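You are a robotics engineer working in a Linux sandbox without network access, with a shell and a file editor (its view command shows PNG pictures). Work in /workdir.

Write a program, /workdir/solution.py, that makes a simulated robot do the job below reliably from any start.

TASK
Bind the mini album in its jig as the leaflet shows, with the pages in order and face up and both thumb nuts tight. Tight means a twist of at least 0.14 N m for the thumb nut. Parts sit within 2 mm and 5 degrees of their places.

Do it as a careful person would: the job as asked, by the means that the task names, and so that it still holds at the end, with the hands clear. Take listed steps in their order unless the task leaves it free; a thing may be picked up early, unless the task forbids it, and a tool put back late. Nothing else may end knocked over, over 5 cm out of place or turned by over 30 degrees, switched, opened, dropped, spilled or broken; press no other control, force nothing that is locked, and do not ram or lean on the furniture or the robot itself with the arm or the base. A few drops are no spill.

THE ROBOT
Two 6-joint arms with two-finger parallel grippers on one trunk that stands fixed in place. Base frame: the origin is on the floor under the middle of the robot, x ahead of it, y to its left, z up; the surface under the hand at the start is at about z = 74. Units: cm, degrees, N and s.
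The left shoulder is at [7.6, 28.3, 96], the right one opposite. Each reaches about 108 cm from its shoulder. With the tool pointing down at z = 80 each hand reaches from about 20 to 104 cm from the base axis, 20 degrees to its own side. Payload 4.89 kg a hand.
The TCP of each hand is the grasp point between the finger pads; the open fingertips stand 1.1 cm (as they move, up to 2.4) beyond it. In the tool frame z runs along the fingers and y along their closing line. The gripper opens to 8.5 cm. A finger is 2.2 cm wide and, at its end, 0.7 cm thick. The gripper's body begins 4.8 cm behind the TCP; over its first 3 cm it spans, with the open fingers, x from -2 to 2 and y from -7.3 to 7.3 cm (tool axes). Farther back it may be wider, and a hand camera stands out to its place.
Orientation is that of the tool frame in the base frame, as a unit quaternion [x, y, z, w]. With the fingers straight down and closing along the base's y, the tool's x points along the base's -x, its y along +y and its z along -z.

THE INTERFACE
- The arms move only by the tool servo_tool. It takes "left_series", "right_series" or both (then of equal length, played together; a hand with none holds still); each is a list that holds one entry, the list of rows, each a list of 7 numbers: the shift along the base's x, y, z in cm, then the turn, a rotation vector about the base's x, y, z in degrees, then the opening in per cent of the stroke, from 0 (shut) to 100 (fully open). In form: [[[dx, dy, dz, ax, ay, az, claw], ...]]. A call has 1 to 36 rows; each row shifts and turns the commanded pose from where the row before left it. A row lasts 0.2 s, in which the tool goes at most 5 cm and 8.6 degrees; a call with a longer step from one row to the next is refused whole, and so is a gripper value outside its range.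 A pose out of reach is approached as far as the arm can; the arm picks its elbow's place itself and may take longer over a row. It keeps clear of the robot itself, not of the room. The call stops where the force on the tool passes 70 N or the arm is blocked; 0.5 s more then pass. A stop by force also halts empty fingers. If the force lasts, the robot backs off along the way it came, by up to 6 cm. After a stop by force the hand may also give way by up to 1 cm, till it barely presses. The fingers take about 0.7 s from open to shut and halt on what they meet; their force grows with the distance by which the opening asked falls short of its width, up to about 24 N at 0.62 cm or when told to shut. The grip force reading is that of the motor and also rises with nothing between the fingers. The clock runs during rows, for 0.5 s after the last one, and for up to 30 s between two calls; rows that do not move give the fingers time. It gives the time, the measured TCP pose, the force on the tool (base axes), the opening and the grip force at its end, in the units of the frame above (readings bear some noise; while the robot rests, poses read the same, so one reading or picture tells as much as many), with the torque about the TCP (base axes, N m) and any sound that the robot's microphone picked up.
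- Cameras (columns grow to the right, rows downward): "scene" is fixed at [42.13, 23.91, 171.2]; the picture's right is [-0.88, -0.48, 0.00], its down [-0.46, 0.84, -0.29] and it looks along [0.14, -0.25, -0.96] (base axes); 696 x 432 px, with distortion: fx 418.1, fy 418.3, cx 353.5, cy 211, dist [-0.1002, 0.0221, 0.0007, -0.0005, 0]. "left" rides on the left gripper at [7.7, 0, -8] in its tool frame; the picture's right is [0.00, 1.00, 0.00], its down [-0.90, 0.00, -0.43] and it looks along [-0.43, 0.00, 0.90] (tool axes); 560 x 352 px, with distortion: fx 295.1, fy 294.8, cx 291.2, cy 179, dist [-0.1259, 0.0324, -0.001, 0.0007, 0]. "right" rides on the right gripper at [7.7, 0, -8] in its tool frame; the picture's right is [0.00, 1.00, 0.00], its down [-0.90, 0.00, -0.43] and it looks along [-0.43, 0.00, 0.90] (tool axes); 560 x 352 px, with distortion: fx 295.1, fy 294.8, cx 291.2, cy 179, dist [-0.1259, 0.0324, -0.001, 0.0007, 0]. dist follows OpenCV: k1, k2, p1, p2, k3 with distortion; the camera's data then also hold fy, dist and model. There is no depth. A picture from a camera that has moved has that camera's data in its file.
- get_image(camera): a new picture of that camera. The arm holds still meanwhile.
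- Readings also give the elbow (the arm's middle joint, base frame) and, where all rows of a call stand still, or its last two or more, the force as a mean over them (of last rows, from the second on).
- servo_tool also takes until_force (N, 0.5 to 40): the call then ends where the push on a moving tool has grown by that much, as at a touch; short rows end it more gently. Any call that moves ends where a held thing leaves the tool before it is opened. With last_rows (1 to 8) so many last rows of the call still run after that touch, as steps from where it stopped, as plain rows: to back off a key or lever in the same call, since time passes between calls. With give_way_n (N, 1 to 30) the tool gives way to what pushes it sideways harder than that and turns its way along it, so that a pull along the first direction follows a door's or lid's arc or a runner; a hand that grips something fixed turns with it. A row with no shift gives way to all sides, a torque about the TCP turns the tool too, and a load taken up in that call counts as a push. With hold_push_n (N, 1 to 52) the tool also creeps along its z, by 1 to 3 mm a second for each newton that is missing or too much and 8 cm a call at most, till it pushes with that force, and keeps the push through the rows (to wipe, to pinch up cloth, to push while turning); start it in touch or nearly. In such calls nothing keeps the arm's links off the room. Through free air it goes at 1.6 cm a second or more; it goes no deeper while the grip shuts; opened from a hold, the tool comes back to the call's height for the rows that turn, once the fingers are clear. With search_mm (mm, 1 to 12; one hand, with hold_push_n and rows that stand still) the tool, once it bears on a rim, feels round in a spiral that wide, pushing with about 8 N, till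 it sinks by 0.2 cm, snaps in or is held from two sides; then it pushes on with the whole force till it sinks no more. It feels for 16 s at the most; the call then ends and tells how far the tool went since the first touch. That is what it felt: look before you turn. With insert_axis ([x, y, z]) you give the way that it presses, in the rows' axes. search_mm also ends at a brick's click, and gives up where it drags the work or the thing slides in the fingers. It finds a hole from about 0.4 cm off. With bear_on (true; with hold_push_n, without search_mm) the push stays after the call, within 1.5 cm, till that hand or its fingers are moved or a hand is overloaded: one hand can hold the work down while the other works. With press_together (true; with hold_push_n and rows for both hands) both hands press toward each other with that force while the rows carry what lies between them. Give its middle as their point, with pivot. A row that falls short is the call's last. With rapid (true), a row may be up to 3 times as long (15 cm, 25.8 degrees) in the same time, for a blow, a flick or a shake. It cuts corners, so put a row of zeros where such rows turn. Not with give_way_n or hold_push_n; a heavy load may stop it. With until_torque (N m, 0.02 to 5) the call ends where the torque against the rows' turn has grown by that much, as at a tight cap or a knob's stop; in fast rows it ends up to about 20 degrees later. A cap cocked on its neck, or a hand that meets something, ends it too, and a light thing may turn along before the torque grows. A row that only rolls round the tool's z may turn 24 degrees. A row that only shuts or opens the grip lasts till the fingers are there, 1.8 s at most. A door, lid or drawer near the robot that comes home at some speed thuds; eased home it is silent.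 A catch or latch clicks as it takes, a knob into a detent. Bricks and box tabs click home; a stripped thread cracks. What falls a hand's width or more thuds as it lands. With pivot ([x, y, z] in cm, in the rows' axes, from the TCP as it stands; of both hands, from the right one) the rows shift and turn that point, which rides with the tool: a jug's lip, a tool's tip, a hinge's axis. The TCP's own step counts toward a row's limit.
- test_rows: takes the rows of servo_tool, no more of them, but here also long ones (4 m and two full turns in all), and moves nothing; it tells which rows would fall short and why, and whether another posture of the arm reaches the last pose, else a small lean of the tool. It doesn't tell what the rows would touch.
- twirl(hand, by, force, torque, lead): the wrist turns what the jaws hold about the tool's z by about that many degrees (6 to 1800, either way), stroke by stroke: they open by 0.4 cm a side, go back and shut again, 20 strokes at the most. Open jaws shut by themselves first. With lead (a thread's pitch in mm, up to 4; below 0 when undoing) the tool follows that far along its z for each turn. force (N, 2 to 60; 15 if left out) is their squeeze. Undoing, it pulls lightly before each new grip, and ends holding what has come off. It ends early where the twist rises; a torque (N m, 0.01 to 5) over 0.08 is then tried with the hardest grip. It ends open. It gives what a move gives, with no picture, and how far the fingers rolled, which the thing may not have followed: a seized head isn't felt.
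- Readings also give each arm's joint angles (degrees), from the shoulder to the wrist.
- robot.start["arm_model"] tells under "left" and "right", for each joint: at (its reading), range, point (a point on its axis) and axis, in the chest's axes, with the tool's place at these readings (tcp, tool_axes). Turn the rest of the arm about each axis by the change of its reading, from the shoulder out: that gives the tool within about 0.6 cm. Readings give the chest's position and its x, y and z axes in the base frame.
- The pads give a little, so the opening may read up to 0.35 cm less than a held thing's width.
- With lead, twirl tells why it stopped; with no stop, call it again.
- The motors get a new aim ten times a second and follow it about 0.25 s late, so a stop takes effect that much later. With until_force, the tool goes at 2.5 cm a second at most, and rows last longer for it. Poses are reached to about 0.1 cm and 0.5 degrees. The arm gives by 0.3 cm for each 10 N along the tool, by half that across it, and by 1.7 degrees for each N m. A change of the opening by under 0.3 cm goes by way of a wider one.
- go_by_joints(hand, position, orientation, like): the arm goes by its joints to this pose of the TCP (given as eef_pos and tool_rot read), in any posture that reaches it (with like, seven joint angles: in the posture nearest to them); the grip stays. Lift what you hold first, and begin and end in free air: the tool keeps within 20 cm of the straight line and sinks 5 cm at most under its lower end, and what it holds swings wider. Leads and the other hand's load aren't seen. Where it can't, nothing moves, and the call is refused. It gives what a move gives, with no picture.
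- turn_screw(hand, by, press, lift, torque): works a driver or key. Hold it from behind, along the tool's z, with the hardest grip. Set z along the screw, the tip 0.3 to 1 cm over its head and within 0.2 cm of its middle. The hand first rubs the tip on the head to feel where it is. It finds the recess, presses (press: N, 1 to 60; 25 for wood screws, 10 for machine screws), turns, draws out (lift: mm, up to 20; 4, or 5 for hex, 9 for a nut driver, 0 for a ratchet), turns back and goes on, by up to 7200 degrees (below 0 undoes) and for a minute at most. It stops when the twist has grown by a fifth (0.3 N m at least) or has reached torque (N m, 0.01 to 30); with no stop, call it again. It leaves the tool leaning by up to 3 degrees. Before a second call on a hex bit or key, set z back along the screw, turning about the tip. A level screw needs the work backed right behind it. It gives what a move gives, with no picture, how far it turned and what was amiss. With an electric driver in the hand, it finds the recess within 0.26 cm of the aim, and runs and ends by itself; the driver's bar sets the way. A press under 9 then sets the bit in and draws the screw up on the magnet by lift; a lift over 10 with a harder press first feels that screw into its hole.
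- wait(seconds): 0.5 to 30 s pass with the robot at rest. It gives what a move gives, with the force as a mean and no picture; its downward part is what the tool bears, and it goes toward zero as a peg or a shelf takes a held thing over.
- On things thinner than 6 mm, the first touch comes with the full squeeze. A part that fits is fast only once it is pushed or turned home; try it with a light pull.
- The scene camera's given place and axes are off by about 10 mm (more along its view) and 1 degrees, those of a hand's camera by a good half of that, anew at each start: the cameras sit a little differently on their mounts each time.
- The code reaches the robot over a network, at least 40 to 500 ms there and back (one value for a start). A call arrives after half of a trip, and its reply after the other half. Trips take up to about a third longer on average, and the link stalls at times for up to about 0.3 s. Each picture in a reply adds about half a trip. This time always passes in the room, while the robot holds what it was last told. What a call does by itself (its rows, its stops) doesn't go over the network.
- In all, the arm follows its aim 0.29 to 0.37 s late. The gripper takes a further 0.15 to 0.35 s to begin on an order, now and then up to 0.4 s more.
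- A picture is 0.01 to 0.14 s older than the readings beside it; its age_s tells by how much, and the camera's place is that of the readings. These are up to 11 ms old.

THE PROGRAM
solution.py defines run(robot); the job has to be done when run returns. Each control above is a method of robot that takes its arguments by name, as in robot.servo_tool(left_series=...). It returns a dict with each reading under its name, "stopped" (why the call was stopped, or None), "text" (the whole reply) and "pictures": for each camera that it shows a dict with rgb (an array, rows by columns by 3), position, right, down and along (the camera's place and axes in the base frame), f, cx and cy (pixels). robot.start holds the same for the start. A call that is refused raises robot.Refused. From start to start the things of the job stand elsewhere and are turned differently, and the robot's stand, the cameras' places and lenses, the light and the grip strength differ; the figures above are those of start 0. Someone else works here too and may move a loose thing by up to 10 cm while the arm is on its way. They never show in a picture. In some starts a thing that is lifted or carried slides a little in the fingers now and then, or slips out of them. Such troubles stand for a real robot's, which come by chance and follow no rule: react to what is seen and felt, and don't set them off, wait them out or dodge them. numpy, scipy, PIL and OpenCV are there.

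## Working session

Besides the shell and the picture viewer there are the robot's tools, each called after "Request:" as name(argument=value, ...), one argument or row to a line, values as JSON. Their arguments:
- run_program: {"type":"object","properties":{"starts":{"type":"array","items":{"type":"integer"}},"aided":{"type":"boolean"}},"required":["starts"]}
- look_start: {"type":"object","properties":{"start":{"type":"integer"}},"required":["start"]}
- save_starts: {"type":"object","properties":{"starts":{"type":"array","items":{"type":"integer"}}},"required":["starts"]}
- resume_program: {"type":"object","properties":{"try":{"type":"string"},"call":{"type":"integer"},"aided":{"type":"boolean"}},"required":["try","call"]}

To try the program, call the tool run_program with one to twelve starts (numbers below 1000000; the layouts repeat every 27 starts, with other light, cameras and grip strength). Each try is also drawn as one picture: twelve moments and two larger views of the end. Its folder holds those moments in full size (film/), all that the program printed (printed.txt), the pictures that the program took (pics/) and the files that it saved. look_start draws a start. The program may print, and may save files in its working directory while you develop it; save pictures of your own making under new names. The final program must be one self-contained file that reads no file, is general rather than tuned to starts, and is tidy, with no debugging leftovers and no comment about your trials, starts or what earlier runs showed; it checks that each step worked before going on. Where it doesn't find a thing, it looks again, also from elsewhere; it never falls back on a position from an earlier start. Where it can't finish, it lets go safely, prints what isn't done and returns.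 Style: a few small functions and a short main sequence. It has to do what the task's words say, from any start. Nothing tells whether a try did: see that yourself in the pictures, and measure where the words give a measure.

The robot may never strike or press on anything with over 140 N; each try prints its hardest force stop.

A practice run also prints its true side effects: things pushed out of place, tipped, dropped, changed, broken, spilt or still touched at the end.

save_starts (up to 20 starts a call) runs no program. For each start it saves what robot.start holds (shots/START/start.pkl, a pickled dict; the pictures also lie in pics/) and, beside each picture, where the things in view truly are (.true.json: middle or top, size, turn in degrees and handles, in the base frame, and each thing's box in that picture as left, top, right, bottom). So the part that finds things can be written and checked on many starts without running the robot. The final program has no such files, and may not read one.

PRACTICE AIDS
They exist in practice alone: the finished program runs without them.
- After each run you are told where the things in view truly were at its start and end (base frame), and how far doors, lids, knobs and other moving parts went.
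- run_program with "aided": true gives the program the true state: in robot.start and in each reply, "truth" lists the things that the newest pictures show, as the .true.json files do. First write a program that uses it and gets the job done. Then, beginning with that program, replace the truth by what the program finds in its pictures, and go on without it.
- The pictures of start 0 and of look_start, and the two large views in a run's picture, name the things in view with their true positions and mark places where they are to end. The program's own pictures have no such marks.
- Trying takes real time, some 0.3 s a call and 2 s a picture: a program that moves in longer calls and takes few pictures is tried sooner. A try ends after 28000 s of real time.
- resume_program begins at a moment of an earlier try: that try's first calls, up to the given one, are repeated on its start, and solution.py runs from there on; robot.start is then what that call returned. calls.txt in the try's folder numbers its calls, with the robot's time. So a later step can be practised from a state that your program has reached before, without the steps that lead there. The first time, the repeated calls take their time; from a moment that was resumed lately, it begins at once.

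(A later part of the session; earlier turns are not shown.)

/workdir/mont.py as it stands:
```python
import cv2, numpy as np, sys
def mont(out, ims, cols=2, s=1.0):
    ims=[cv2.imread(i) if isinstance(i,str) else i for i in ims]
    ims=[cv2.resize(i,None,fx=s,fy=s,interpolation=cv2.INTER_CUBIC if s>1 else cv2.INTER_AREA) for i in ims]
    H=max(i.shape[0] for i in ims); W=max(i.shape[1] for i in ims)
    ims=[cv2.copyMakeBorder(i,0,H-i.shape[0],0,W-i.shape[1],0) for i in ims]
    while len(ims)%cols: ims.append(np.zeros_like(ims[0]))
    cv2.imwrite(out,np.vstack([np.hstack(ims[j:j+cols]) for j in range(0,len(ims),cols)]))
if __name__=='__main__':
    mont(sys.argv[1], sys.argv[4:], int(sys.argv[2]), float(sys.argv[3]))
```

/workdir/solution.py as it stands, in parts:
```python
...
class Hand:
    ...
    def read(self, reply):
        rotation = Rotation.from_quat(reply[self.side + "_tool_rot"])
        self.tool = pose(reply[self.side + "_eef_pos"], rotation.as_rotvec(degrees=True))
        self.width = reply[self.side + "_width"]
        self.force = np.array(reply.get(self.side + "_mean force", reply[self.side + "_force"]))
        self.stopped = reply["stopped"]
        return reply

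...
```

```bash
cd /workdir && cat src/a_geom.py src/b_vision.py
```

```text
"""Binds the mini album: threads pages, spacers and cover on the posts, then tightens both thumb nuts.

Poses are 4x4 matrices in the base frame (cm). A flat part has its origin in the middle of its top
face, x along its length, y toward its holes and z up. A nut has its origin in the middle of its top.
"""
from dataclasses import dataclass

import cv2
import numpy as np
from scipy.ndimage import gaussian_filter1d, map_coordinates
from scipy.optimize import least_squares
from scipy.spatial.transform import Rotation


@dataclass(frozen=True)
class Kind:
    """The shape and look of a part; `picture` is a patch of other colour (half length, from y, to y)."""
    name: str
    colour: str
    length: float
    width: float
    thickness: float
    hole_y: float = 0.0
    picture: tuple = ()
    picture_height: float = 0.0
    ground: str = ""


PHOTO = (4.3, -2.15, 0.6)
BOARD = Kind("back board", "teal", 11.8, 5.8, 0.3, 1.9, ground="wood")
RED = Kind("red page", "red", 11.2, 5.2, 0.2, 1.85, PHOTO, 0.25)
YELLOW = Kind("yellow page", "yellow", 11.2, 5.2, 0.2, 1.85, PHOTO, 0.25)
BLUE = Kind("blue page", "blue", 11.2, 5.2, 0.2, 1.85, PHOTO, 0.25)
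PINK = Kind("pink page", "pink", 11.2, 5.2, 0.2, 1.85)
COVER = Kind("cover", "teal", 11.8, 5.8, 0.3, 1.9, (2.5, -2.0, 0.0))
SPACER = Kind("spacer strip", "dark", 11.2, 1.5, 0.25)
NUT = Kind("thumb nut", "brass", 2.2, 2.2, 1.4)
LEAFLET_ORDER = (RED, SPACER, YELLOW, SPACER, BLUE, SPACER, PINK, COVER)

HOLE_X, HOLE_RADIUS = 3.8, 0.3
POST_HEIGHT = 2.9       # above the back board
TABLE_Z = 74.0
REST_HEIGHT = 1.2       # of the ribs and of the jig's plate, above the table


# ---------------------------------------------------------------- geometry

def pose(position=(0, 0, 0), rotvec=(0, 0, 0)):
    out = np.eye(4)
    out[:3, :3] = Rotation.from_rotvec(rotvec, degrees=True).as_matrix()
    out[:3, 3] = position
    return out


def level(position, yaw):
    return pose(position, (0, 0, yaw))


def shifted(frame, shift):
    return pose(shift) @ frame


def raised(frame, height):
    return shifted(frame, (0, 0, height))


def turned(frame, rotvec, point):
    """The frame turned about a point; the rotation vector is in base axes."""
    return pose(point) @ pose(rotvec=rotvec) @ pose(-np.asarray(point)) @ frame


def apply(frame, points):
    return np.asarray(points, float) @ frame[:3, :3].T + frame[:3, 3]


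def inverse(frame):
    return np.linalg.inv(frame)


def rotvec_of(frame):
    return Rotation.from_matrix(frame[:3, :3]).as_rotvec(degrees=True)


def yaw_of(frame):
    return np.degrees(np.arctan2(frame[1, 0], frame[0, 0]))


def tilt_of(frame):
    return np.degrees(np.arccos(min(1.0, abs(frame[2, 2]))))


def apart(a, b):
    """The level distance between two poses."""
    return np.linalg.norm(a[:2, 3] - b[:2, 3])


def holes(kind):
    return np.array([[-HOLE_X, kind.hole_y, 0], [HOLE_X, kind.hole_y, 0]])


FINGERS_DOWN = pose(rotvec=(0, 180, 0))
CAMERA_MOUNT = pose((7.7, 0, -8), (0, -25.5, 0)) @ pose(rotvec=(0, 0, 90))


def fingertip(opening):
    """How far the fingertips stand beyond the TCP; they swing forward as they shut."""
    return np.sqrt(6.06 ** 2 - (opening / 2 - 0.5) ** 2) - 3.66


# ---------------------------------------------------------------- pictures

COLOURS = {  # hue from, hue to, least and most saturation
    "red": (350, 374, 0.45, 1.0), "pink": (320, 362, 0.13, 0.43), "yellow": (41, 62, 0.52, 1.0),
    "blue": (210, 240, 0.42, 1.0), "teal": (155, 198, 0.33, 1.0), "wood": (10, 44, 0.17, 0.7),
    "brass": (37, 64, 0.47, 1.0)}
MAT_COLOUR = np.array([0.9, 1.0, 1.1])


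class Shot:
    """A picture with its camera's pose, white balance and the region that the fingers hide."""

    def __init__(self, picture, camera=None, gain=1.0):
        self.picture = picture
        self.camera = self.given_pose(picture) if camera is None else camera
        self.size = np.array(picture["rgb"].shape[1::-1])
        self.hidden = np.zeros(picture["rgb"].shape[:2], np.uint8)
        self.tool = None
        self.balance(gain)

    @staticmethod
    def given_pose(picture):
        axes = np.array([picture["right"], picture["down"], picture["along"]], float).T
        return pose(picture["position"], Rotation.from_matrix(axes).as_rotvec(degrees=True))

    def balance(self, gain):
        self.gain = gain
        self.rgb = (self.picture["rgb"] * gain).astype(np.float32)
        self.hsv = cv2.cvtColor(cv2.GaussianBlur(self.rgb, (0, 0), 0.7), cv2.COLOR_RGB2HSV)
        self.masks = {}

    def balance_on_mat(self, centre, reach):
        """Takes the bluer half of the greyish pixels round a place on the table to be the mat."""
        pixels, seen = self.plan(level((*centre[:2], TABLE_Z), 0), reach, 0.5, self.picture["rgb"])
        pixels = pixels[seen].astype(float)
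        pixels = pixels[(pixels.min(1) > 0.55 * pixels.max(1)) & (pixels.min(1) > 45) & (pixels.max(1) < 235)]
        if len(pixels) > 200:
            ratios = pixels / pixels[:, 1:2]
            blueness = ratios[:, 2] / ratios[:, 0]
            self.balance(MAT_COLOUR / np.median(ratios[blueness >= np.median(blueness)], 0))

    def hide_fingers(self, opening):
        tip, inner = fingertip(opening), opening / 2
        for side in (-1, 1):
            for half, near, far, top, bottom in ((1.2, inner - 0.03, inner + 0.9, tip - 4.2, tip + 0.05),
                                                 (1.4, inner + 0.4, inner + 2.0, tip - 5.0, tip - 2.5),
                                                 (1.9, inner + 0.7, inner + 3.0, tip - 6.0, tip - 4.6)):
                box = [(x, side * y, z) for x in (-half, half) for y in (near, far) for z in (top, bottom)]
                corners = np.clip(self.project(apply(self.tool, box)), -2000, 2000).astype(np.int32)
                cv2.fillConvexPoly(self.hidden, cv2.convexHull(corners), 1)

    def project(self, points, camera=None):
        local = apply(inverse(self.camera if camera is None else camera), points)
        x, y = np.moveaxis(local[..., :2] / np.maximum(local[..., 2:], 1e-3), -1, 0)
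        k1, k2, p1, p2, k3 = self.picture["dist"]
        r2 = np.minimum(x * x + y * y, 4.0)
        radial = 1 + r2 * (k1 + r2 * (k2 + r2 * k3))
        u = x * radial + 2 * p1 * x * y + p2 * (r2 + 2 * x * x)
        v = y * radial + p1 * (r2 + 2 * y * y) + 2 * p2 * x * y
        return np.stack([self.picture["f"] * u + self.picture["cx"], self.picture["fy"] * v + self.picture["cy"]], -1)

    def sample(self, image, pixels):
        return map_coordinates(image, [pixels[..., 1], pixels[..., 0]], order=1, mode="nearest")

    def colours(self, pixels):
        return np.stack([self.sample(self.rgb[..., channel], pixels) for channel in range(3)], -1)

    def sees(self, pixels):
        return np.all((pixels > 1) & (pixels < self.size - 2), -1) & (self.sample(self.hidden, pixels) == 0)

    def plan(self, frame, reach, cell, image):
        """The image laid on the xy plane of a frame (rows along y), and where the picture shows that plane."""
        steps = np.arange(-round(reach / cell), round(reach / cell) + 1) * cell
        x, y = np.meshgrid(steps, steps)
        pixels = self.project(apply(frame, np.stack([x, y, 0 * x], -1))).astype(np.float32)
        return cv2.remap(image, pixels[..., 0], pixels[..., 1], cv2.INTER_LINEAR), self.sees(pixels)

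    def mask(self, colour):
        if colour not in self.masks:
            hue, saturation, value = np.moveaxis(self.hsv, -1, 0)
            if colour == "dark":
                mat = (abs(hue - 210) < 40) & (abs(saturation - 0.2) < 0.12) & (value > 50) & (self.hidden == 0)
                usual = np.median(value[mat]) if mat.sum() > 500 else 0.8 * np.median(value)
                found = (value < 0.72 * usual) & (saturation < 0.33)
            else:
                first, last, least, most = COLOURS[colour]
                found = ((hue - first) % 360 < last - first) & (saturation > least) & (saturation <= most)
                found &= value > 25
            self.masks[colour] = found.astype(np.float32)
        return self.masks[colour]


def pattern(kind, x, y):
    """The regions that make up a part's look, as (colour, +1 if it is there or -1 if not, region)."""
    if kind is NUT:
        radius = np.hypot(x, y)
        ring = (radius > 1.4) & (radius < 2.3)
        sectors = [("brass", -1, ring & (along > radius / 2)) for along in (x, -x, y, -y)]
        return [("brass", 1, radius < 0.95)] + sectors
    outside = np.maximum(abs(x) - kind.length / 2, abs(y) - kind.width / 2)
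    body, ring = outside < -0.1, (outside > 0.1) & (outside < 0.9)
    regions = [(kind.colour, -1, ring & side) for side in
               (abs(x) > kind.length / 2, y > kind.width / 2, y < -kind.width / 2)]
    if kind.picture:
        half, low, high = kind.picture
        patch = np.maximum(abs(x) - half, abs(y - (low + high) / 2) - (high - low) / 2)
        regions.append((kind.colour, -1, patch < -0.2))
        body &= patch > 0.15
    else:
        regions.append((kind.colour, 1, body & (abs(x) < 2.2) & (abs(y) < 1.8)))
    if kind.ground:
        regions.append((kind.ground, 1, (outside > 0.4) & (outside < 1.4)))
    return regions + [(kind.colour, 1, body & (x < 0)), (kind.colour, 1, body & (x >= 0))]


def match(shot, kind, frame, reach, turns=None, least=0.25):
    """Where the part's look fits on the xy plane of a frame, as (score, pose), the best first."""
    cell = 0.25 if reach > 15 else 0.15
    half = int((kind.length / 2 + 2.2) / cell)
    if turns is None:
        turns = [0] if kind is NUT else np.arange(0, 360 if kind.picture else 180, 5)
    x, y = np.meshgrid(*[np.arange(-half, half + 1) * cell] * 2)
    plans, best, best_turn = {}, -1.0, 0.0
    for turn in turns:
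        cos, sin = np.cos(np.radians(turn)), np.sin(np.radians(turn))
        scores = []
        for colour, sign, region in pattern(kind, cos * x + sin * y, cos * y - sin * x):
            if colour not in plans:
                mask, seen = shot.plan(frame, reach + half * cell, cell, shot.mask(colour))
                plans[colour] = (2 * mask - 1) * seen
            kernel = (sign * region / region.sum()).astype(np.float32)
            scores.append(cv2.matchTemplate(plans[colour], kernel, cv2.TM_CCORR))
        score = 0.6 * np.min(scores, 0) + 0.4 * np.mean(scores, 0)
        best_turn = np.where(score > best, turn, best_turn)
        best = np.maximum(best, score)
    found = []
    while best.max() > least and len(found) < 8:
        row, column = np.unravel_index(best.argmax(), best.shape)
        place = (np.array([column, row]) - len(best) // 2) * cell
        found.append((best[row, column], frame @ level((*place, 0), best_turn[row, column])))
        rows, columns = np.ogrid[:len(best), :len(best)]
        local = apply(level((0, 0, 0), -best_turn[row, column]),
                      np.stack(np.broadcast_arrays(columns - column, rows - row, 0), -1) * cell)
        best[(abs(local[..., 0]) < 0.9 * kind.length) & (abs(local[..., 1]) < 0.9 * kind.width)] = -1
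    return found


def holes_first(shot, kind, part):
    """Of the two ways round that a plain rectangle can lie, the one with dark spots where the holes are."""
    def brightness(frame):
        spots = holes(kind)[:, None] + 0.4 * np.array([(x, y, 0) for x in np.linspace(-1, 1, 7) for y in np.linspace(-1, 1, 7)])
        values = shot.sample(shot.hsv[..., 2], shot.project(apply(frame, spots)))
        return np.mean(np.percentile(values, 8, axis=1) / np.percentile(values, 75, axis=1))
    return min((part, part @ level((0, 0, 0), 180)), key=brightness)


def outline(kind):
    """Points on the edges of a part's top face, with their normals that point out of the material."""
    angles = np.arange(24) * np.pi / 12
    circle = np.stack([np.cos(angles), np.sin(angles), 0 * angles], 1)
    if kind is NUT:
        return circle * kind.width / 2, circle
    a, b = kind.length / 2, kind.width / 2
    points, normals = [], []
    for side in (-1, 1):
        points += [(u, side * b, 0) for u in np.linspace(0.5 - a, a - 0.5, 20)]
        points += [(side * a, u, 0) for u in np.linspace(0.35 - b, b - 0.35, 10)]
        normals += [(0, side, 0)] * 20 + [(side, 0, 0)] * 10
    points, normals = np.array(points, float), np.array(normals, float)
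    if kind is BOARD:
        free = np.where(normals[:, 0] == 0, abs(points[:, 0]) < 4.1, abs(points[:, 1]) < 1.5)
        return points[free], normals[free]
    rims = [centre + HOLE_RADIUS * circle[::2] for centre in holes(kind)]
    return np.vstack([points, *rims]), np.vstack([normals, -circle[::2], -circle[::2]])


def likeness(shot, kind, part, colours):
    """How much colours resemble the part as this picture shows it, from 0 to 1."""
    points, normals = outline(kind)
    pixels = shot.project(apply(part, points - 0.3 * normals))
    pixels = pixels[shot.sees(pixels) & (shot.sample(shot.mask(kind.colour), pixels) > 0.9)]
    if len(pixels) < 5:
        return np.zeros(colours.shape[:-1])
    own = np.median(shot.colours(pixels), 0)
    scale = np.maximum(colours @ own / (own @ own), 1e-3)
    tint = np.linalg.norm(colours - scale[..., None] * own, axis=-1) / (0.1 * scale * np.linalg.norm(own) + 6)
    return np.exp(-tint ** 2 - (np.log(scale) / 0.55) ** 2)


def visible_outline(shot, kind, part, widest_wall):
    """The outline's points that show as a clean edge, with their pixels and their normals in the picture."""
    points, normals = outline(kind)
    pixels = shot.project(apply(part, points))
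    tangent = shot.project(apply(part, points + 0.01 * np.cross((0, 0, 1), normals))) - pixels
    outward = tangent[:, ::-1] * (1, -1) / np.linalg.norm(tangent, axis=1, keepdims=True)
    outward *= np.sign(np.sum(outward * (shot.project(apply(part, points + 0.01 * normals)) - pixels), 1))[:, None]
    lower = points - (0, 0, kind.thickness)
    lower_pixels = shot.project(apply(part, lower))
    wall = np.sum(outward * (lower_pixels - pixels), 1)
    usable = wall < widest_wall
    if kind is SPACER:  # its walls are as dark as its top, so their lower edge is what shows
        on_rim = (abs(points[:, 0]) < kind.length / 2) & (abs(points[:, 1]) < kind.width / 2)
        usable |= ~on_rim | (wall > 0.8 * wall[on_rim].max())
        points, pixels = np.where(wall[:, None] > 0, lower, points), np.where(wall[:, None] > 0, lower_pixels, pixels)
    usable &= shot.sees(pixels)
    return points[usable], pixels[usable], outward[usable]


def find_edges(shot, kind, part, reach):
    """Looks `reach` pixels to both sides of the outline.

    Gives the model's points, the pixels found for them, their normals and how many were looked for."""
    points, pixels, outward = visible_outline(shot, kind, part, 0.35 if reach < 6 else 5.0)
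    steps = np.arange(-reach - 3, reach + 3.01, 0.25)
    lines = pixels[:, None] + steps[None, :, None] * outward[:, None]
    colours = shot.colours(lines)
    slope = 4 * np.linalg.norm(gaussian_filter1d(colours, 3, axis=1, order=1), axis=2)
    own, seen = likeness(shot, kind, part, colours), shot.sees(lines)
    middle, before, after = slope[:, 12:-12], slope[:, 11:-13], slope[:, 13:-11]
    merit = np.sqrt(middle) * own[:, :-24] * (1 - 0.9 * own[:, 24:])
    merit *= (middle >= before) & (middle > after) & (middle > 2.5) & seen[:, :-24] & seen[:, 24:]
    at = np.arange(len(points)), merit.argmax(1)
    bend = np.minimum(before[at] - 2 * middle[at] + after[at], -1e-6)
    offset = steps[12:-12][at[1]] + 0.125 * (before[at] - after[at]) / bend
    good = merit[at] > 0.35
    return points[good], (pixels + offset[:, None] * outward)[good], outward[good], len(points)


def edge_errors(shot, part, edges, camera=None):
    points, pixels, outward, _ = edges
    return np.sum((shot.project(apply(part, points), camera) - pixels) * outward, 1)


def refine(shots, kind, part, slack, reaches=(14, 8, 4, 2.5)):
    """Fits the outline to the pictures. `slack` is the doubt in the first pose (its own axes; cm, degrees).

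    Gives the pose and the share of the outline that agrees with it."""
    change = np.zeros(6)
    for reach in reaches:
        edges = [find_edges(shot, kind, part @ pose(change[:3], change[3:]), reach) for shot in shots]

        def errors(trial):
            frame = part @ pose(trial[:3], trial[3:])
            return np.concatenate([edge_errors(shot, frame, found) for shot, found in zip(shots, edges)])

        for _ in range(3):
            weight = 1 / np.sqrt(1 + (errors(change) / (reach / 5)) ** 2) / (reach / 3)
            change = least_squares(lambda trial: np.r_[errors(trial) * weight, trial / slack], change, max_nfev=4).x
    agree = np.sum(abs(errors(change)) < 1.0) / max(sum(found[3] for found in edges), 8 if kind is NUT else 25)
    return part @ pose(change[:3], change[3:]), agree


def calibrate(shots, board):
    """Finds the camera's true place on its hand together with the board's pose, from several views of the board."""
    views = [refine([shot], BOARD, guess, (2, 2, 1, 2, 2, 5))[0] for shot, guess in zip(shots, board)]
    edges = [find_edges(shot, BOARD, view, 2.5) for shot, view in zip(shots, views)]
    start = level((*views[0][:2, 3], TABLE_Z + REST_HEIGHT + BOARD.thickness), yaw_of(views[0]))
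    slack = np.array([1, 1, 1, 2, 2, 2, 5, 5, 0.1, 10])

    def unpack(x):
        return CAMERA_MOUNT @ pose(x[:3], x[3:6]), start @ level(x[6:9], x[9])

    def errors(x):
        mount, frame = unpack(x)
        return np.concatenate([edge_errors(shot, frame, found, shot.tool @ mount) for shot, found in zip(shots, edges)])

    x = np.zeros(10)
    for scale in (100, 2, 0.7, 0.4, 0.4):
        weight = 1 / np.sqrt(1 + (errors(x) / scale) ** 2)
        x = least_squares(lambda trial: np.r_[errors(trial) * weight, trial / slack], x).x
    return *unpack(x), np.median(abs(errors(x)))
```

```bash
cd /workdir && cat src/c_hand.py src/d_job.py dev.py exp2.py off.py; ls runs
```

```text
# ---------------------------------------------------------------- the arms

STROKE = 8.5
PAN_AXIS, SHOULDER_Z = (6.0, 42.0), 96.0
ARM_LENGTH, WRIST_ASIDE, WRIST_OUT, TOOL_LENGTH = 81.7, 13.3, 10.0, 24.2


class Trouble(Exception):
    """A step did not work."""


class Hand:
    """One arm with its gripper and camera. `tool` is the measured pose and `aim` the commanded one."""

    def __init__(self, robot, side):
        self.robot, self.side = robot, side
        self.sign = 1 if side == "left" else -1
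        self.read(robot.start)
        self.aim, self.opening = self.tool, self.width
        self.mount, self.gain = CAMERA_MOUNT, 1.0
        given = Shot.given_pose(robot.start["pictures"][side]) @ inverse(CAMERA_MOUNT)
        self.picture_offset = self.tool[:3, 3] - given[:3, 3]

    def read(self, reply):
        rotation = Rotation.from_quat(reply[self.side + "_tool_rot"])
        self.tool = pose(reply[self.side + "_eef_pos"], rotation.as_rotvec(degrees=True))
        self.width = reply[self.side + "_width"]
        self.force = np.array(reply.get(self.side + "_mean force", reply[self.side + "_force"]))
        self.stopped = reply["stopped"]
        self.text = reply["text"]
        return reply

    def look(self):
        picture = self.robot.get_image(camera=self.side)["pictures"][self.side]
        tool = shifted(Shot.given_pose(picture) @ inverse(CAMERA_MOUNT), self.picture_offset)
        shot = Shot(picture, tool @ self.mount, self.gain)
        shot.tool = tool
        shot.hide_fingers(self.width)
        return shot

    def spare_reach(self, tool):
        """By how much the arm could still stretch at this pose."""
        wrist = tool[:3, 3] - TOOL_LENGTH * tool[:3, 2] - (PAN_AXIS[0], self.sign * PAN_AXIS[1], SHOULDER_Z)
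        pan = np.arctan2(wrist[1], wrist[0]) + self.sign * np.arcsin(min(1.0, WRIST_ASIDE / np.hypot(*wrist[:2])))
        aside = np.array([-np.sin(pan), np.cos(pan), 0])
        outward = np.cross(tool[:3, 2], aside)
        end = wrist - aside * (wrist @ aside) - WRIST_OUT * outward / np.linalg.norm(outward)
        return ARM_LENGTH - np.linalg.norm(end)

    def leaned(self, tool, point, spare=1.0):
        """The pose, leaned about a point away from the shoulder by as little as brings it within reach."""
        x, y = tool[:2, 3] - (PAN_AXIS[0], self.sign * PAN_AXIS[1])
        for angle in range(46):
            trial = turned(tool, angle * np.array([y, -x, 0]) / np.hypot(x, y), point)
            if self.spare_reach(trial) > spare:
                break
        return trial

    def lean_and_yaw(self, tool):
        """An orientation as a lean and a yaw that lies within the range of the wrist."""
        axis = np.cross((0, 0, -1), tool[:3, 2])
        lean = axis / max(np.linalg.norm(axis), 1e-9) * tilt_of(tool)
        middle = -15 * self.sign
        yaw = yaw_of(pose(rotvec=-lean) @ tool @ FINGERS_DOWN)
        return np.r_[lean, (yaw - middle + 180) % 360 - 180 + middle]

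    def rows(self, start, goal, step):
        first, last = self.lean_and_yaw(start), self.lean_and_yaw(goal)
        shift = goal[:3, 3] - start[:3, 3]
        count = int(max(np.linalg.norm(shift) / step, np.linalg.norm(last - first) / 7.5)) + 1
        turns = [pose(rotvec=way[:3]) @ level((0, 0, 0), way[3]) for way in np.linspace(first, last, count + 1)]
        claw = float(np.clip(100 * self.opening / STROKE, 0, 100))
        return [[*(shift / count).tolist(), *rotvec_of(b @ inverse(a)).tolist(), claw] for a, b in zip(turns, turns[1:])]

    def move(self, *goals, opening=None, step=4.0, still=0, **guard):
        """Goes through the poses, then rests for `still` rows. Tells whether nothing stopped it."""
        self.opening = self.opening if opening is None else opening
        way = [self.aim, *goals] + [goals[-1] if goals else self.aim] * still
        rows = [row for start, goal in zip(way, way[1:]) for row in self.rows(start, goal, step)]
        for first in range(0, len(rows), 36):
            self.read(self.robot.servo_tool(**{self.side + "_series": [rows[first:first + 36]]}, **guard))
            if self.stopped:
                break
        miss = inverse(way[-1]) @ self.tool
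        if not self.stopped and (np.linalg.norm(miss[:3, 3]) > 1.2 or np.linalg.norm(rotvec_of(miss)) > 3):
            self.stopped = "it fell short"
            note("SHORT", self.text[-400:])
        self.aim = self.tool if self.stopped else way[-1]
        return not self.stopped

    def grip(self, opening):
        return self.move(opening=opening, still=3)

    def home_in(self, goal, tolerance=0.04):
        """Corrects the aim until the measured pose is at the goal; the joints stick by about a millimetre."""
        for _ in range(6):
            error = goal[:3, 3] - self.tool[:3, 3]
            twist = rotvec_of(goal @ inverse(self.tool))
            if np.linalg.norm(error[:2]) < tolerance and abs(error[2]) < 2 * tolerance and np.linalg.norm(twist) < 0.4:
                break
            if not self.move(shifted(turned(self.aim, 0.7 * twist, self.aim[:3, 3]), 0.7 * error), still=1):
                return False
        return True


# ---------------------------------------------------------------- finding things

TRAVEL_Z = 83.0     # TCP height at which empty fingers pass over the posts
SPARE_REACH = 0.6
ATTEMPTS = 5


def note(*words):
    pass


class Bench:
    """What is known of the work: the jig, the stack in it and where loose parts were last seen."""

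    def __init__(self, robot):
        self.robot = robot
        self.hands = [Hand(robot, "right"), Hand(robot, "left")]
        self.jig = None
        self.board = {}     # the back board's pose as each hand's camera measures it
        self.stack = []
        self.nuts_on = []
        self.seen = {}
        self.busy = None

    def use(self, hand):
        """Clears the other hand out of the way."""
        if self.busy is not hand:
            park(self.hands[self.hands[0] is hand])
        self.busy = hand

    def seat(self, hand, kind):
        """Where the next part is to lie."""
        height = sum(part.thickness for part in self.stack) + kind.thickness
        return self.board[hand] @ pose((0, BOARD.hole_y - kind.hole_y, height))

    def post_top(self, hand):
        return self.board[hand][2, 3] + POST_HEIGHT

    def is_loose(self, kind, part):
        """Whether a sighting lies on the mat's part of the table and is not something already bound."""
        ahead, aside = part[:2, 3] - self.jig[:2, 3]
        if not (-22 < ahead < 22.5 and abs(aside) < 42):
            return False
        if kind is NUT:
            return all(apart(part, done) > 3.0 for done in self.nuts_on)
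        if kind is SPACER and self.stack[-1:] == [SPACER]:
            return apart(part, self.jig @ pose((0, BOARD.hole_y, 0))) > 1.5
        return True


def travel(hand, goal, opening=None):
    """Moves the empty hand to a pose, rising over the work on the way."""
    way = [goal]
    if apart(hand.aim, goal) > 1.0 or abs(yaw_of(goal @ inverse(hand.aim))) > 10:
        ends = [raised(end, max(0.0, TRAVEL_Z - end[2, 3])) for end in (hand.aim, goal)]
        way = [end for end, low in zip(ends, (hand.aim, goal)) if low[2, 3] < TRAVEL_Z - 0.5] + way
    if not hand.move(*way, opening=opening, step=4.5, still=1):
        raise Trouble(f"the {hand.side} arm was stopped on its way: {hand.stopped}")


def park(hand):
    travel(hand, level((52, 36 * hand.sign, 97), 0) @ FINGERS_DOWN)


def view(hand, target, yaw, height, tilt=0.0):
    """A tool pose from which the hand's camera sees a point."""
    tool = level(np.add(target, (0, 0, height)), yaw) @ FINGERS_DOWN
    return hand.leaned(turned(tool, tilt * tool[:3, 1], target), target)


def scene_shot(bench):
    shot = Shot(bench.robot.get_image(camera="scene")["pictures"]["scene"])
    shot.balance_on_mat(*(((75, 0), 25) if bench.jig is None else (bench.jig[:2, 3], 15)))
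    return shot


def find_jig(bench):
    """Looks with the scene camera, then with the arms drawn aside, then with each hand from above."""
    def shots():
        yield scene_shot(bench)
        for hand in bench.hands:
            park(hand)
        yield scene_shot(bench)
        for hand in bench.hands:
            bench.use(hand)
            travel(hand, view(hand, (72, 10 * hand.sign, TABLE_Z), 0, 28), STROKE)
            shot = hand.look()
            shot.balance_on_mat((75, 0), 25)
            yield shot

    for shot in shots():
        found = match(shot, BOARD, level((75, 0, TABLE_Z + REST_HEIGHT + BOARD.thickness), 0), 35, least=0.55)
        if found:
            return found[0][1]
    raise Trouble("the jig with the back board was not found")


def measure_jig(bench, hand):
    """Views the back board from several sides; that gives its pose and the true place of the hand's camera."""
    bench.use(hand)
    own = -90 * hand.sign
    for extra in (0, 2):
        shots, boards = [], []
        for aside, yaw, height, tilt in ((12, 0, 15, 8), (-5, 0, 10, 0), (0, -0.7 * own, 8, 0), (0, 0, 8, 24),
                                         (5, 0, 7, 0), (0, own / 2, 8, -12), (0, own, 10, 22), (0, own, 7, 0)):
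            centre = bench.jig[:3, 3]
            travel(hand, view(hand, centre + (0, aside * hand.sign, 0), yaw, height + extra, tilt), STROKE)
            shot = hand.look()
            if not shots:
                shot.balance_on_mat(centre, 15)
                hand.gain = shot.gain
            found = match(shot, BOARD, level(centre, 0), 6, least=0.5)
            if found:
                shots.append(shot)
                boards.append(found[0][1])
        if len(shots) < 7:
            continue
        first = holes_first(shots[-1], BOARD, refine(shots[-1:], BOARD, boards[-1], (2, 2, 1, 2, 2, 5))[0])
        boards = [board if board[:3, 0] @ first[:3, 0] > 0 else board @ level((0, 0, 0), 180) for board in boards]
        hand.mount, board, error = calibrate(shots, boards)
        note("mount", hand.side, V(inverse(CAMERA_MOUNT) @ hand.mount), P(board), round(error, 2))
        if error < 0.6:
            bench.jig = bench.board[hand] = board
            return
    raise Trouble(f"the {hand.side} camera could not measure the jig")


def sightings(bench, shot, kind):
    plane = level((*bench.jig[:2, 3], TABLE_Z + 1.4), 0)
    return [part for _, part in match(shot, kind, plane, 42, least=0.45) if bench.is_loose(kind, part)]


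def overview(bench, hand, ahead=0.0, aside=17.0, height=22.0):
    bench.use(hand)
    travel(hand, view(hand, bench.jig[:3, 3] + (ahead, aside * hand.sign, 0), 0, height, 10), STROKE)
    return hand.look()


def guesses(bench, kind):
    """Places to look for a part: where it was last seen, then what new pictures from several places show."""
    while bench.seen.get(kind):
        yield bench.seen[kind].pop(0)
    first = bench.busy or bench.hands[0]
    for place in ((0, 14, 24), (8, 3, 14), (8, 24, 14), (-8, 22, 14), (-8, 3, 14)):
        for hand in sorted(bench.hands, key=lambda hand: hand is not first):
            yield from sightings(bench, overview(bench, hand, *place), kind)


def survey(bench):
    bench.jig = find_jig(bench)
    for hand in bench.hands[::-1]:
        measure_jig(bench, hand)
        shot = overview(bench, hand)
        for kind in (*dict.fromkeys(LEAFLET_ORDER), NUT):
            known = bench.seen.setdefault(kind, [])
            known += [part for part in sightings(bench, shot, kind) if all(apart(part, other) > 2 for other in known)]
    for kind, known in bench.seen.items():
        known.sort(key=lambda part: part[0, 3])
        note(kind.name, *map(P, known))


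def nearest_hand(bench, part):
    return bench.hands[int(part[1, 3] > 0)]


def grip_yaw(bench, hand, kind, part):
    """The tool's yaw that shuts the fingers across a part, with the camera on the hand's own side at the jig."""
    if kind is NUT:
        return 0.0
    return yaw_of(part) + (180 if np.sin(np.radians(yaw_of(bench.jig))) * hand.sign > 0 else 0)


def upright_spacer(bench, part):
    """A spacer is the same from both ends: take it the way round that lies nearer to the jig's."""
    return part if part[:3, 0] @ bench.jig[:3, 0] > 0 else part @ level((0, 0, 0), 180)


def close_look(bench, hand, kind, guess):
    """Measures a loose part from close by. Gives None if it is not there."""
    bench.use(hand)
    on_rest = bench.board[hand][2, 3] - BOARD.thickness + kind.thickness
    usual = on_rest - REST_HEIGHT if kind is NUT else on_rest
    for _ in range(3):
        guess = upright_spacer(bench, guess) if kind is SPACER else guess
        target = (*guess[:2, 3], usual)
        travel(hand, view(hand, target, grip_yaw(bench, hand, kind, guess), 7), min(STROKE, kind.width + 3.0))
        shot = hand.look()
        found = [fit for fit in match(shot, kind, level(target, 0), 11, least=0.5) if bench.is_loose(kind, fit[1])]
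        if not found:
            return None
        score, part = min(found, key=lambda fit: apart(fit[1], guess))
        if kind is PINK:
            part = holes_first(shot, kind, refine([shot], kind, part, (1, 1, 1, 3, 3, 5))[0])
        part = upright_spacer(bench, part) if kind is SPACER else part
        if apart(part, guess) < 2.0 and (kind is NUT or part[:3, 0] @ guess[:3, 0] > 0.95):
            break
        guess = part
    if kind is NUT:
        part, agree = refine([shot], kind, part, (1, 1, 0.02, 0.01, 0.01, 0.01), (8, 4, 2.5))
    else:
        part, agree = refine([shot], kind, part, (1, 1, 1, 5, 5, 5))
        if abs(part[2, 3] - usual) < 0.3 and tilt_of(part) < 3:
            part, agree = refine([shot], kind, level((*part[:2, 3], usual), yaw_of(part)), (1, 1, 0.01, 0.01, 0.01, 5), (4, 2.5))
    note("look", kind.name, round(float(score), 2), P(part), round(agree, 2))
    return part if agree > 0.4 else None


def find(bench, kind):
    for guess in guesses(bench, kind):
        hand = nearest_hand(bench, guess)
        part = close_look(bench, hand, kind, guess)
        if part is not None:
            return hand, part
    raise Trouble(f"no loose {kind.name} was found")


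# ---------------------------------------------------------------- flat parts

def finger_corners(tool, opening):
    return apply(tool, [(x, side * (opening / 2 + y), fingertip(opening)) for x in (-1.1, 1.1)
                        for side in (-1, 1) for y in (0, 0.7)])


def plan_grip(bench, hand, kind, part):
    """The tool's pose in the part's frame, leaned as little as brings both the part and its seat within reach."""
    seat = raised(bench.seat(hand, kind), 4.5)
    straight = level((0, 0, 0), grip_yaw(bench, hand, kind, part) - yaw_of(part)) @ FINGERS_DOWN
    leans = sorted(((roll, pitch) for roll in range(-24, 25, 2) for pitch in range(-16, 17, 2)),
                   key=lambda lean: np.hypot(lean[0] * max(1.0, kind.width / 2.5), lean[1]))
    for roll, pitch in leans:
        grip = pose(rotvec=(roll, pitch, 0)) @ straight
        pads = apply(grip, [(0, side * kind.width / 2, fingertip(kind.width)) for side in (-1, 1)])
        grip = shifted(grip, -pads.mean(0) * (1, 1, 0) - (0, 0, pads[:, 2].max() + kind.thickness + DEPTH))
        unrolled = turned(grip, (-roll, 0, 0), (0, 0, 0))
        poses = raised(part @ grip, 3), seat @ grip, seat @ unrolled
        if min(map(hand.spare_reach, poses)) > SPARE_REACH:
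            note("lean", roll, pitch)
            return grip
    raise Trouble(f"the {kind.name} is out of reach")


DEPTH = 0.35


def in_hand(hand, kind, held):
    """Measures where the held part sits in the tool's frame."""
    if abs(hand.width - kind.width) > 0.45:
        raise Trouble(f"the {kind.name} is not between the fingers")
    shot = hand.look()
    part, agree = refine([shot], kind, shot.tool @ held, (0.7, 0.3, 0.4, 8, 8, 2))
    note("held", V(inverse(shot.tool @ held) @ part), round(agree, 2), (inverse(shot.tool) @ part)[:3, 3], hand.width)
    if agree < 0.4:
        raise Trouble(f"the {kind.name} sits badly between the fingers")
    return inverse(shot.tool) @ part


def pick(hand, kind, part, grip):
    """Grips a part and lifts it clear; gives its pose in the tool's frame."""
    goal = part @ grip
    above = goal @ pose((0, 0, -1.6))
    if not hand.move(above, opening=kind.width + 1.4, step=2.0, still=1):
        raise Trouble("stopped")
    hand.move(goal, step=0.3, until_force=5)
    state("down", hand)
    hand.grip(0)
    state("grip", hand)
    held = inverse(hand.tool) @ part
    hand.move(raised(hand.aim, 1.0), raised(hand.aim, 3.0), step=1.0, still=1)
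    return in_hand(hand, kind, held)


def thread(bench, hand, kind, held):
    """Carries the held part over the posts, lowers it along them and lets go just above its seat."""
    seat = bench.seat(hand, kind)
    entry = raised(seat, bench.post_top(hand) + kind.thickness - seat[2, 3])
    hover = raised(entry, 1.2) @ inverse(held)
    hand.move(raised(hand.aim, max(0.0, hover[2, 3] - hand.aim[2, 3])), hover, step=3.0, still=1)
    state("carried", hand)
    held = in_hand(hand, kind, held)
    start = raised(entry, 0.2) @ inverse(held)
    hand.move(start, step=1.0, still=1)
    hand.home_in(start)
    hand.move(raised(hand.aim, -0.8), step=0.1, still=2, until_force=7)
    state("entered", hand)
    if hand.stopped:
        raise Trouble("caught")
    hand.move(raised(hand.aim, seat[2, 3] - (hand.tool @ held)[2, 3]), step=0.15, until_force=6)
    state("lowered %.2f" % ((hand.tool @ held)[2, 3] - seat[2, 3]), hand)
    hand.move(opening=kind.width + 0.7, still=4)
    hand.move(raised(hand.aim, 4.0), step=1.5)


def is_seated(bench, hand, kind):
    seat = bench.seat(hand, kind)
    travel(hand, view(hand, seat[:3, 3], grip_yaw(bench, hand, kind, seat), 7, 10), STROKE)
    part, agree = refine([hand.look()], kind, seat, (0.5, 0.5, 0.5, 5, 5, 3), (8, 4, 2.5))
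    error = inverse(seat) @ part
    note("seated", V(error), round(agree, 2))
    return agree > 0.5 and np.hypot(*error[:2, 3]) < 0.25 and abs(error[2, 3]) < 0.35 and tilt_of(part) < 5


def add_to_stack(bench, kind):
    for _ in range(ATTEMPTS):
        hand, part = find(bench, kind)
        try:
            held = pick(hand, kind, part, plan_grip(bench, hand, kind, part))
            thread(bench, hand, kind, held)
        except Trouble as trouble:
            note("TROUBLE", trouble)
            if hand.width > 0.5:
                raise
        if is_seated(bench, hand, kind):
            bench.stack.append(kind)
            return
    raise Trouble(f"the {kind.name} did not get onto the posts")


# ---- development only
import pickle as _pk, time as _time, traceback as _tb
np.set_printoptions(precision=2, suppress=True, linewidth=200)
LOG = []
_look = Hand.look
def _look2(self):
    s = _look(self)
    import sys
    LOG.append(dict(who=sys._getframe(1).f_code.co_name, side=self.side, picture=s.picture, tool=s.tool, mount=self.mount, gain=self.gain, width=self.width))
    return s
Hand.look = _look2
def P(f):
    return '[%.2f %.2f %.2f | %.1f t%.1f]' % (*f[:3, 3], yaw_of(f), tilt_of(f))
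def V(f):
    return '%s %s' % (f[:3, 3], rotvec_of(f))
def state(tag, h):
    print(tag, h.tool[:3, 3], 'F', h.force, 'w', h.width, (h.stopped or '')[:90])
def save():
    _pk.dump(LOG, open('log.pkl', 'wb'))
def note(*w):
    print(*w)
    if LOG: LOG[-1].setdefault('notes', []).append(' '.join(map(str, w)))

def main(robot):
    bench = Bench(robot)
    survey(bench)
    for kind in LEAFLET_ORDER:
        add_to_stack(bench, kind)
    hand, nut = find(bench, NUT)
    print('STATE', dict(mounts=[h.mount.tolist() for h in bench.hands], gains=[np.array(h.gain).tolist() for h in bench.hands], offs=[h.picture_offset.tolist() for h in bench.hands], boards=[bench.board[h].tolist() for h in bench.hands]))

def run(robot):
    try: main(robot)
    except Exception: print(_tb.format_exc())
    finally: save()
import pickle,glob,sys,time
for _f in sorted(glob.glob('/workdir/src/*.py')): exec(open(_f).read())
from mont import mont
np.set_printoptions(precision=2,suppress=True,linewidth=190)
def P(f): return '[%.2f %.2f %.2f | %.1f t%.1f]' % (*f[:3, 3], yaw_of(f), tilt_of(f))
def V(f): return '%s %s' % (f[:3, 3], rotvec_of(f))
def load(run):
    out=[]
    for e in pickle.load(open(glob.glob(f'/workdir/runs/{run}*/log.pkl')[0],'rb')):
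        s=Shot(e['picture'],e['tool']@e['mount'],e['gain']); s.tool=e['tool']; s.hide_fingers(e['width']); s.e=e; out.append(s)
    return out
def draw(s,kind=None,part=None,edges=None,k=2):
    im=cv2.resize(s.picture['rgb'][...,::-1],None,fx=k,fy=k,interpolation=cv2.INTER_CUBIC)
    for c in cv2.findContours(cv2.resize(s.hidden,None,fx=k,fy=k),cv2.RETR_EXTERNAL,cv2.CHAIN_APPROX_SIMPLE)[0]: cv2.polylines(im,[c],True,(255,0,255),1)
    if part is not None:
        for u in s.project(apply(part,outline(kind)[0])): cv2.circle(im,tuple(np.round((u+.5)*k-.5).astype(int).tolist()),1,(0,255,0),-1)
    if edges is not None:
        for u in edges[1]: cv2.circle(im,tuple(np.round((u+.5)*k-.5).astype(int).tolist()),1,(0,0,255),-1)
    return im
003_start0
004_start0
005_start0
006_start0
006_start23
```

```bash
cd /workdir && cat src/*.py dev.py exp2.py > solution.py && python3 -c "import ast;ast.parse(open('solution.py').read())"
```

```text
(no output)
```

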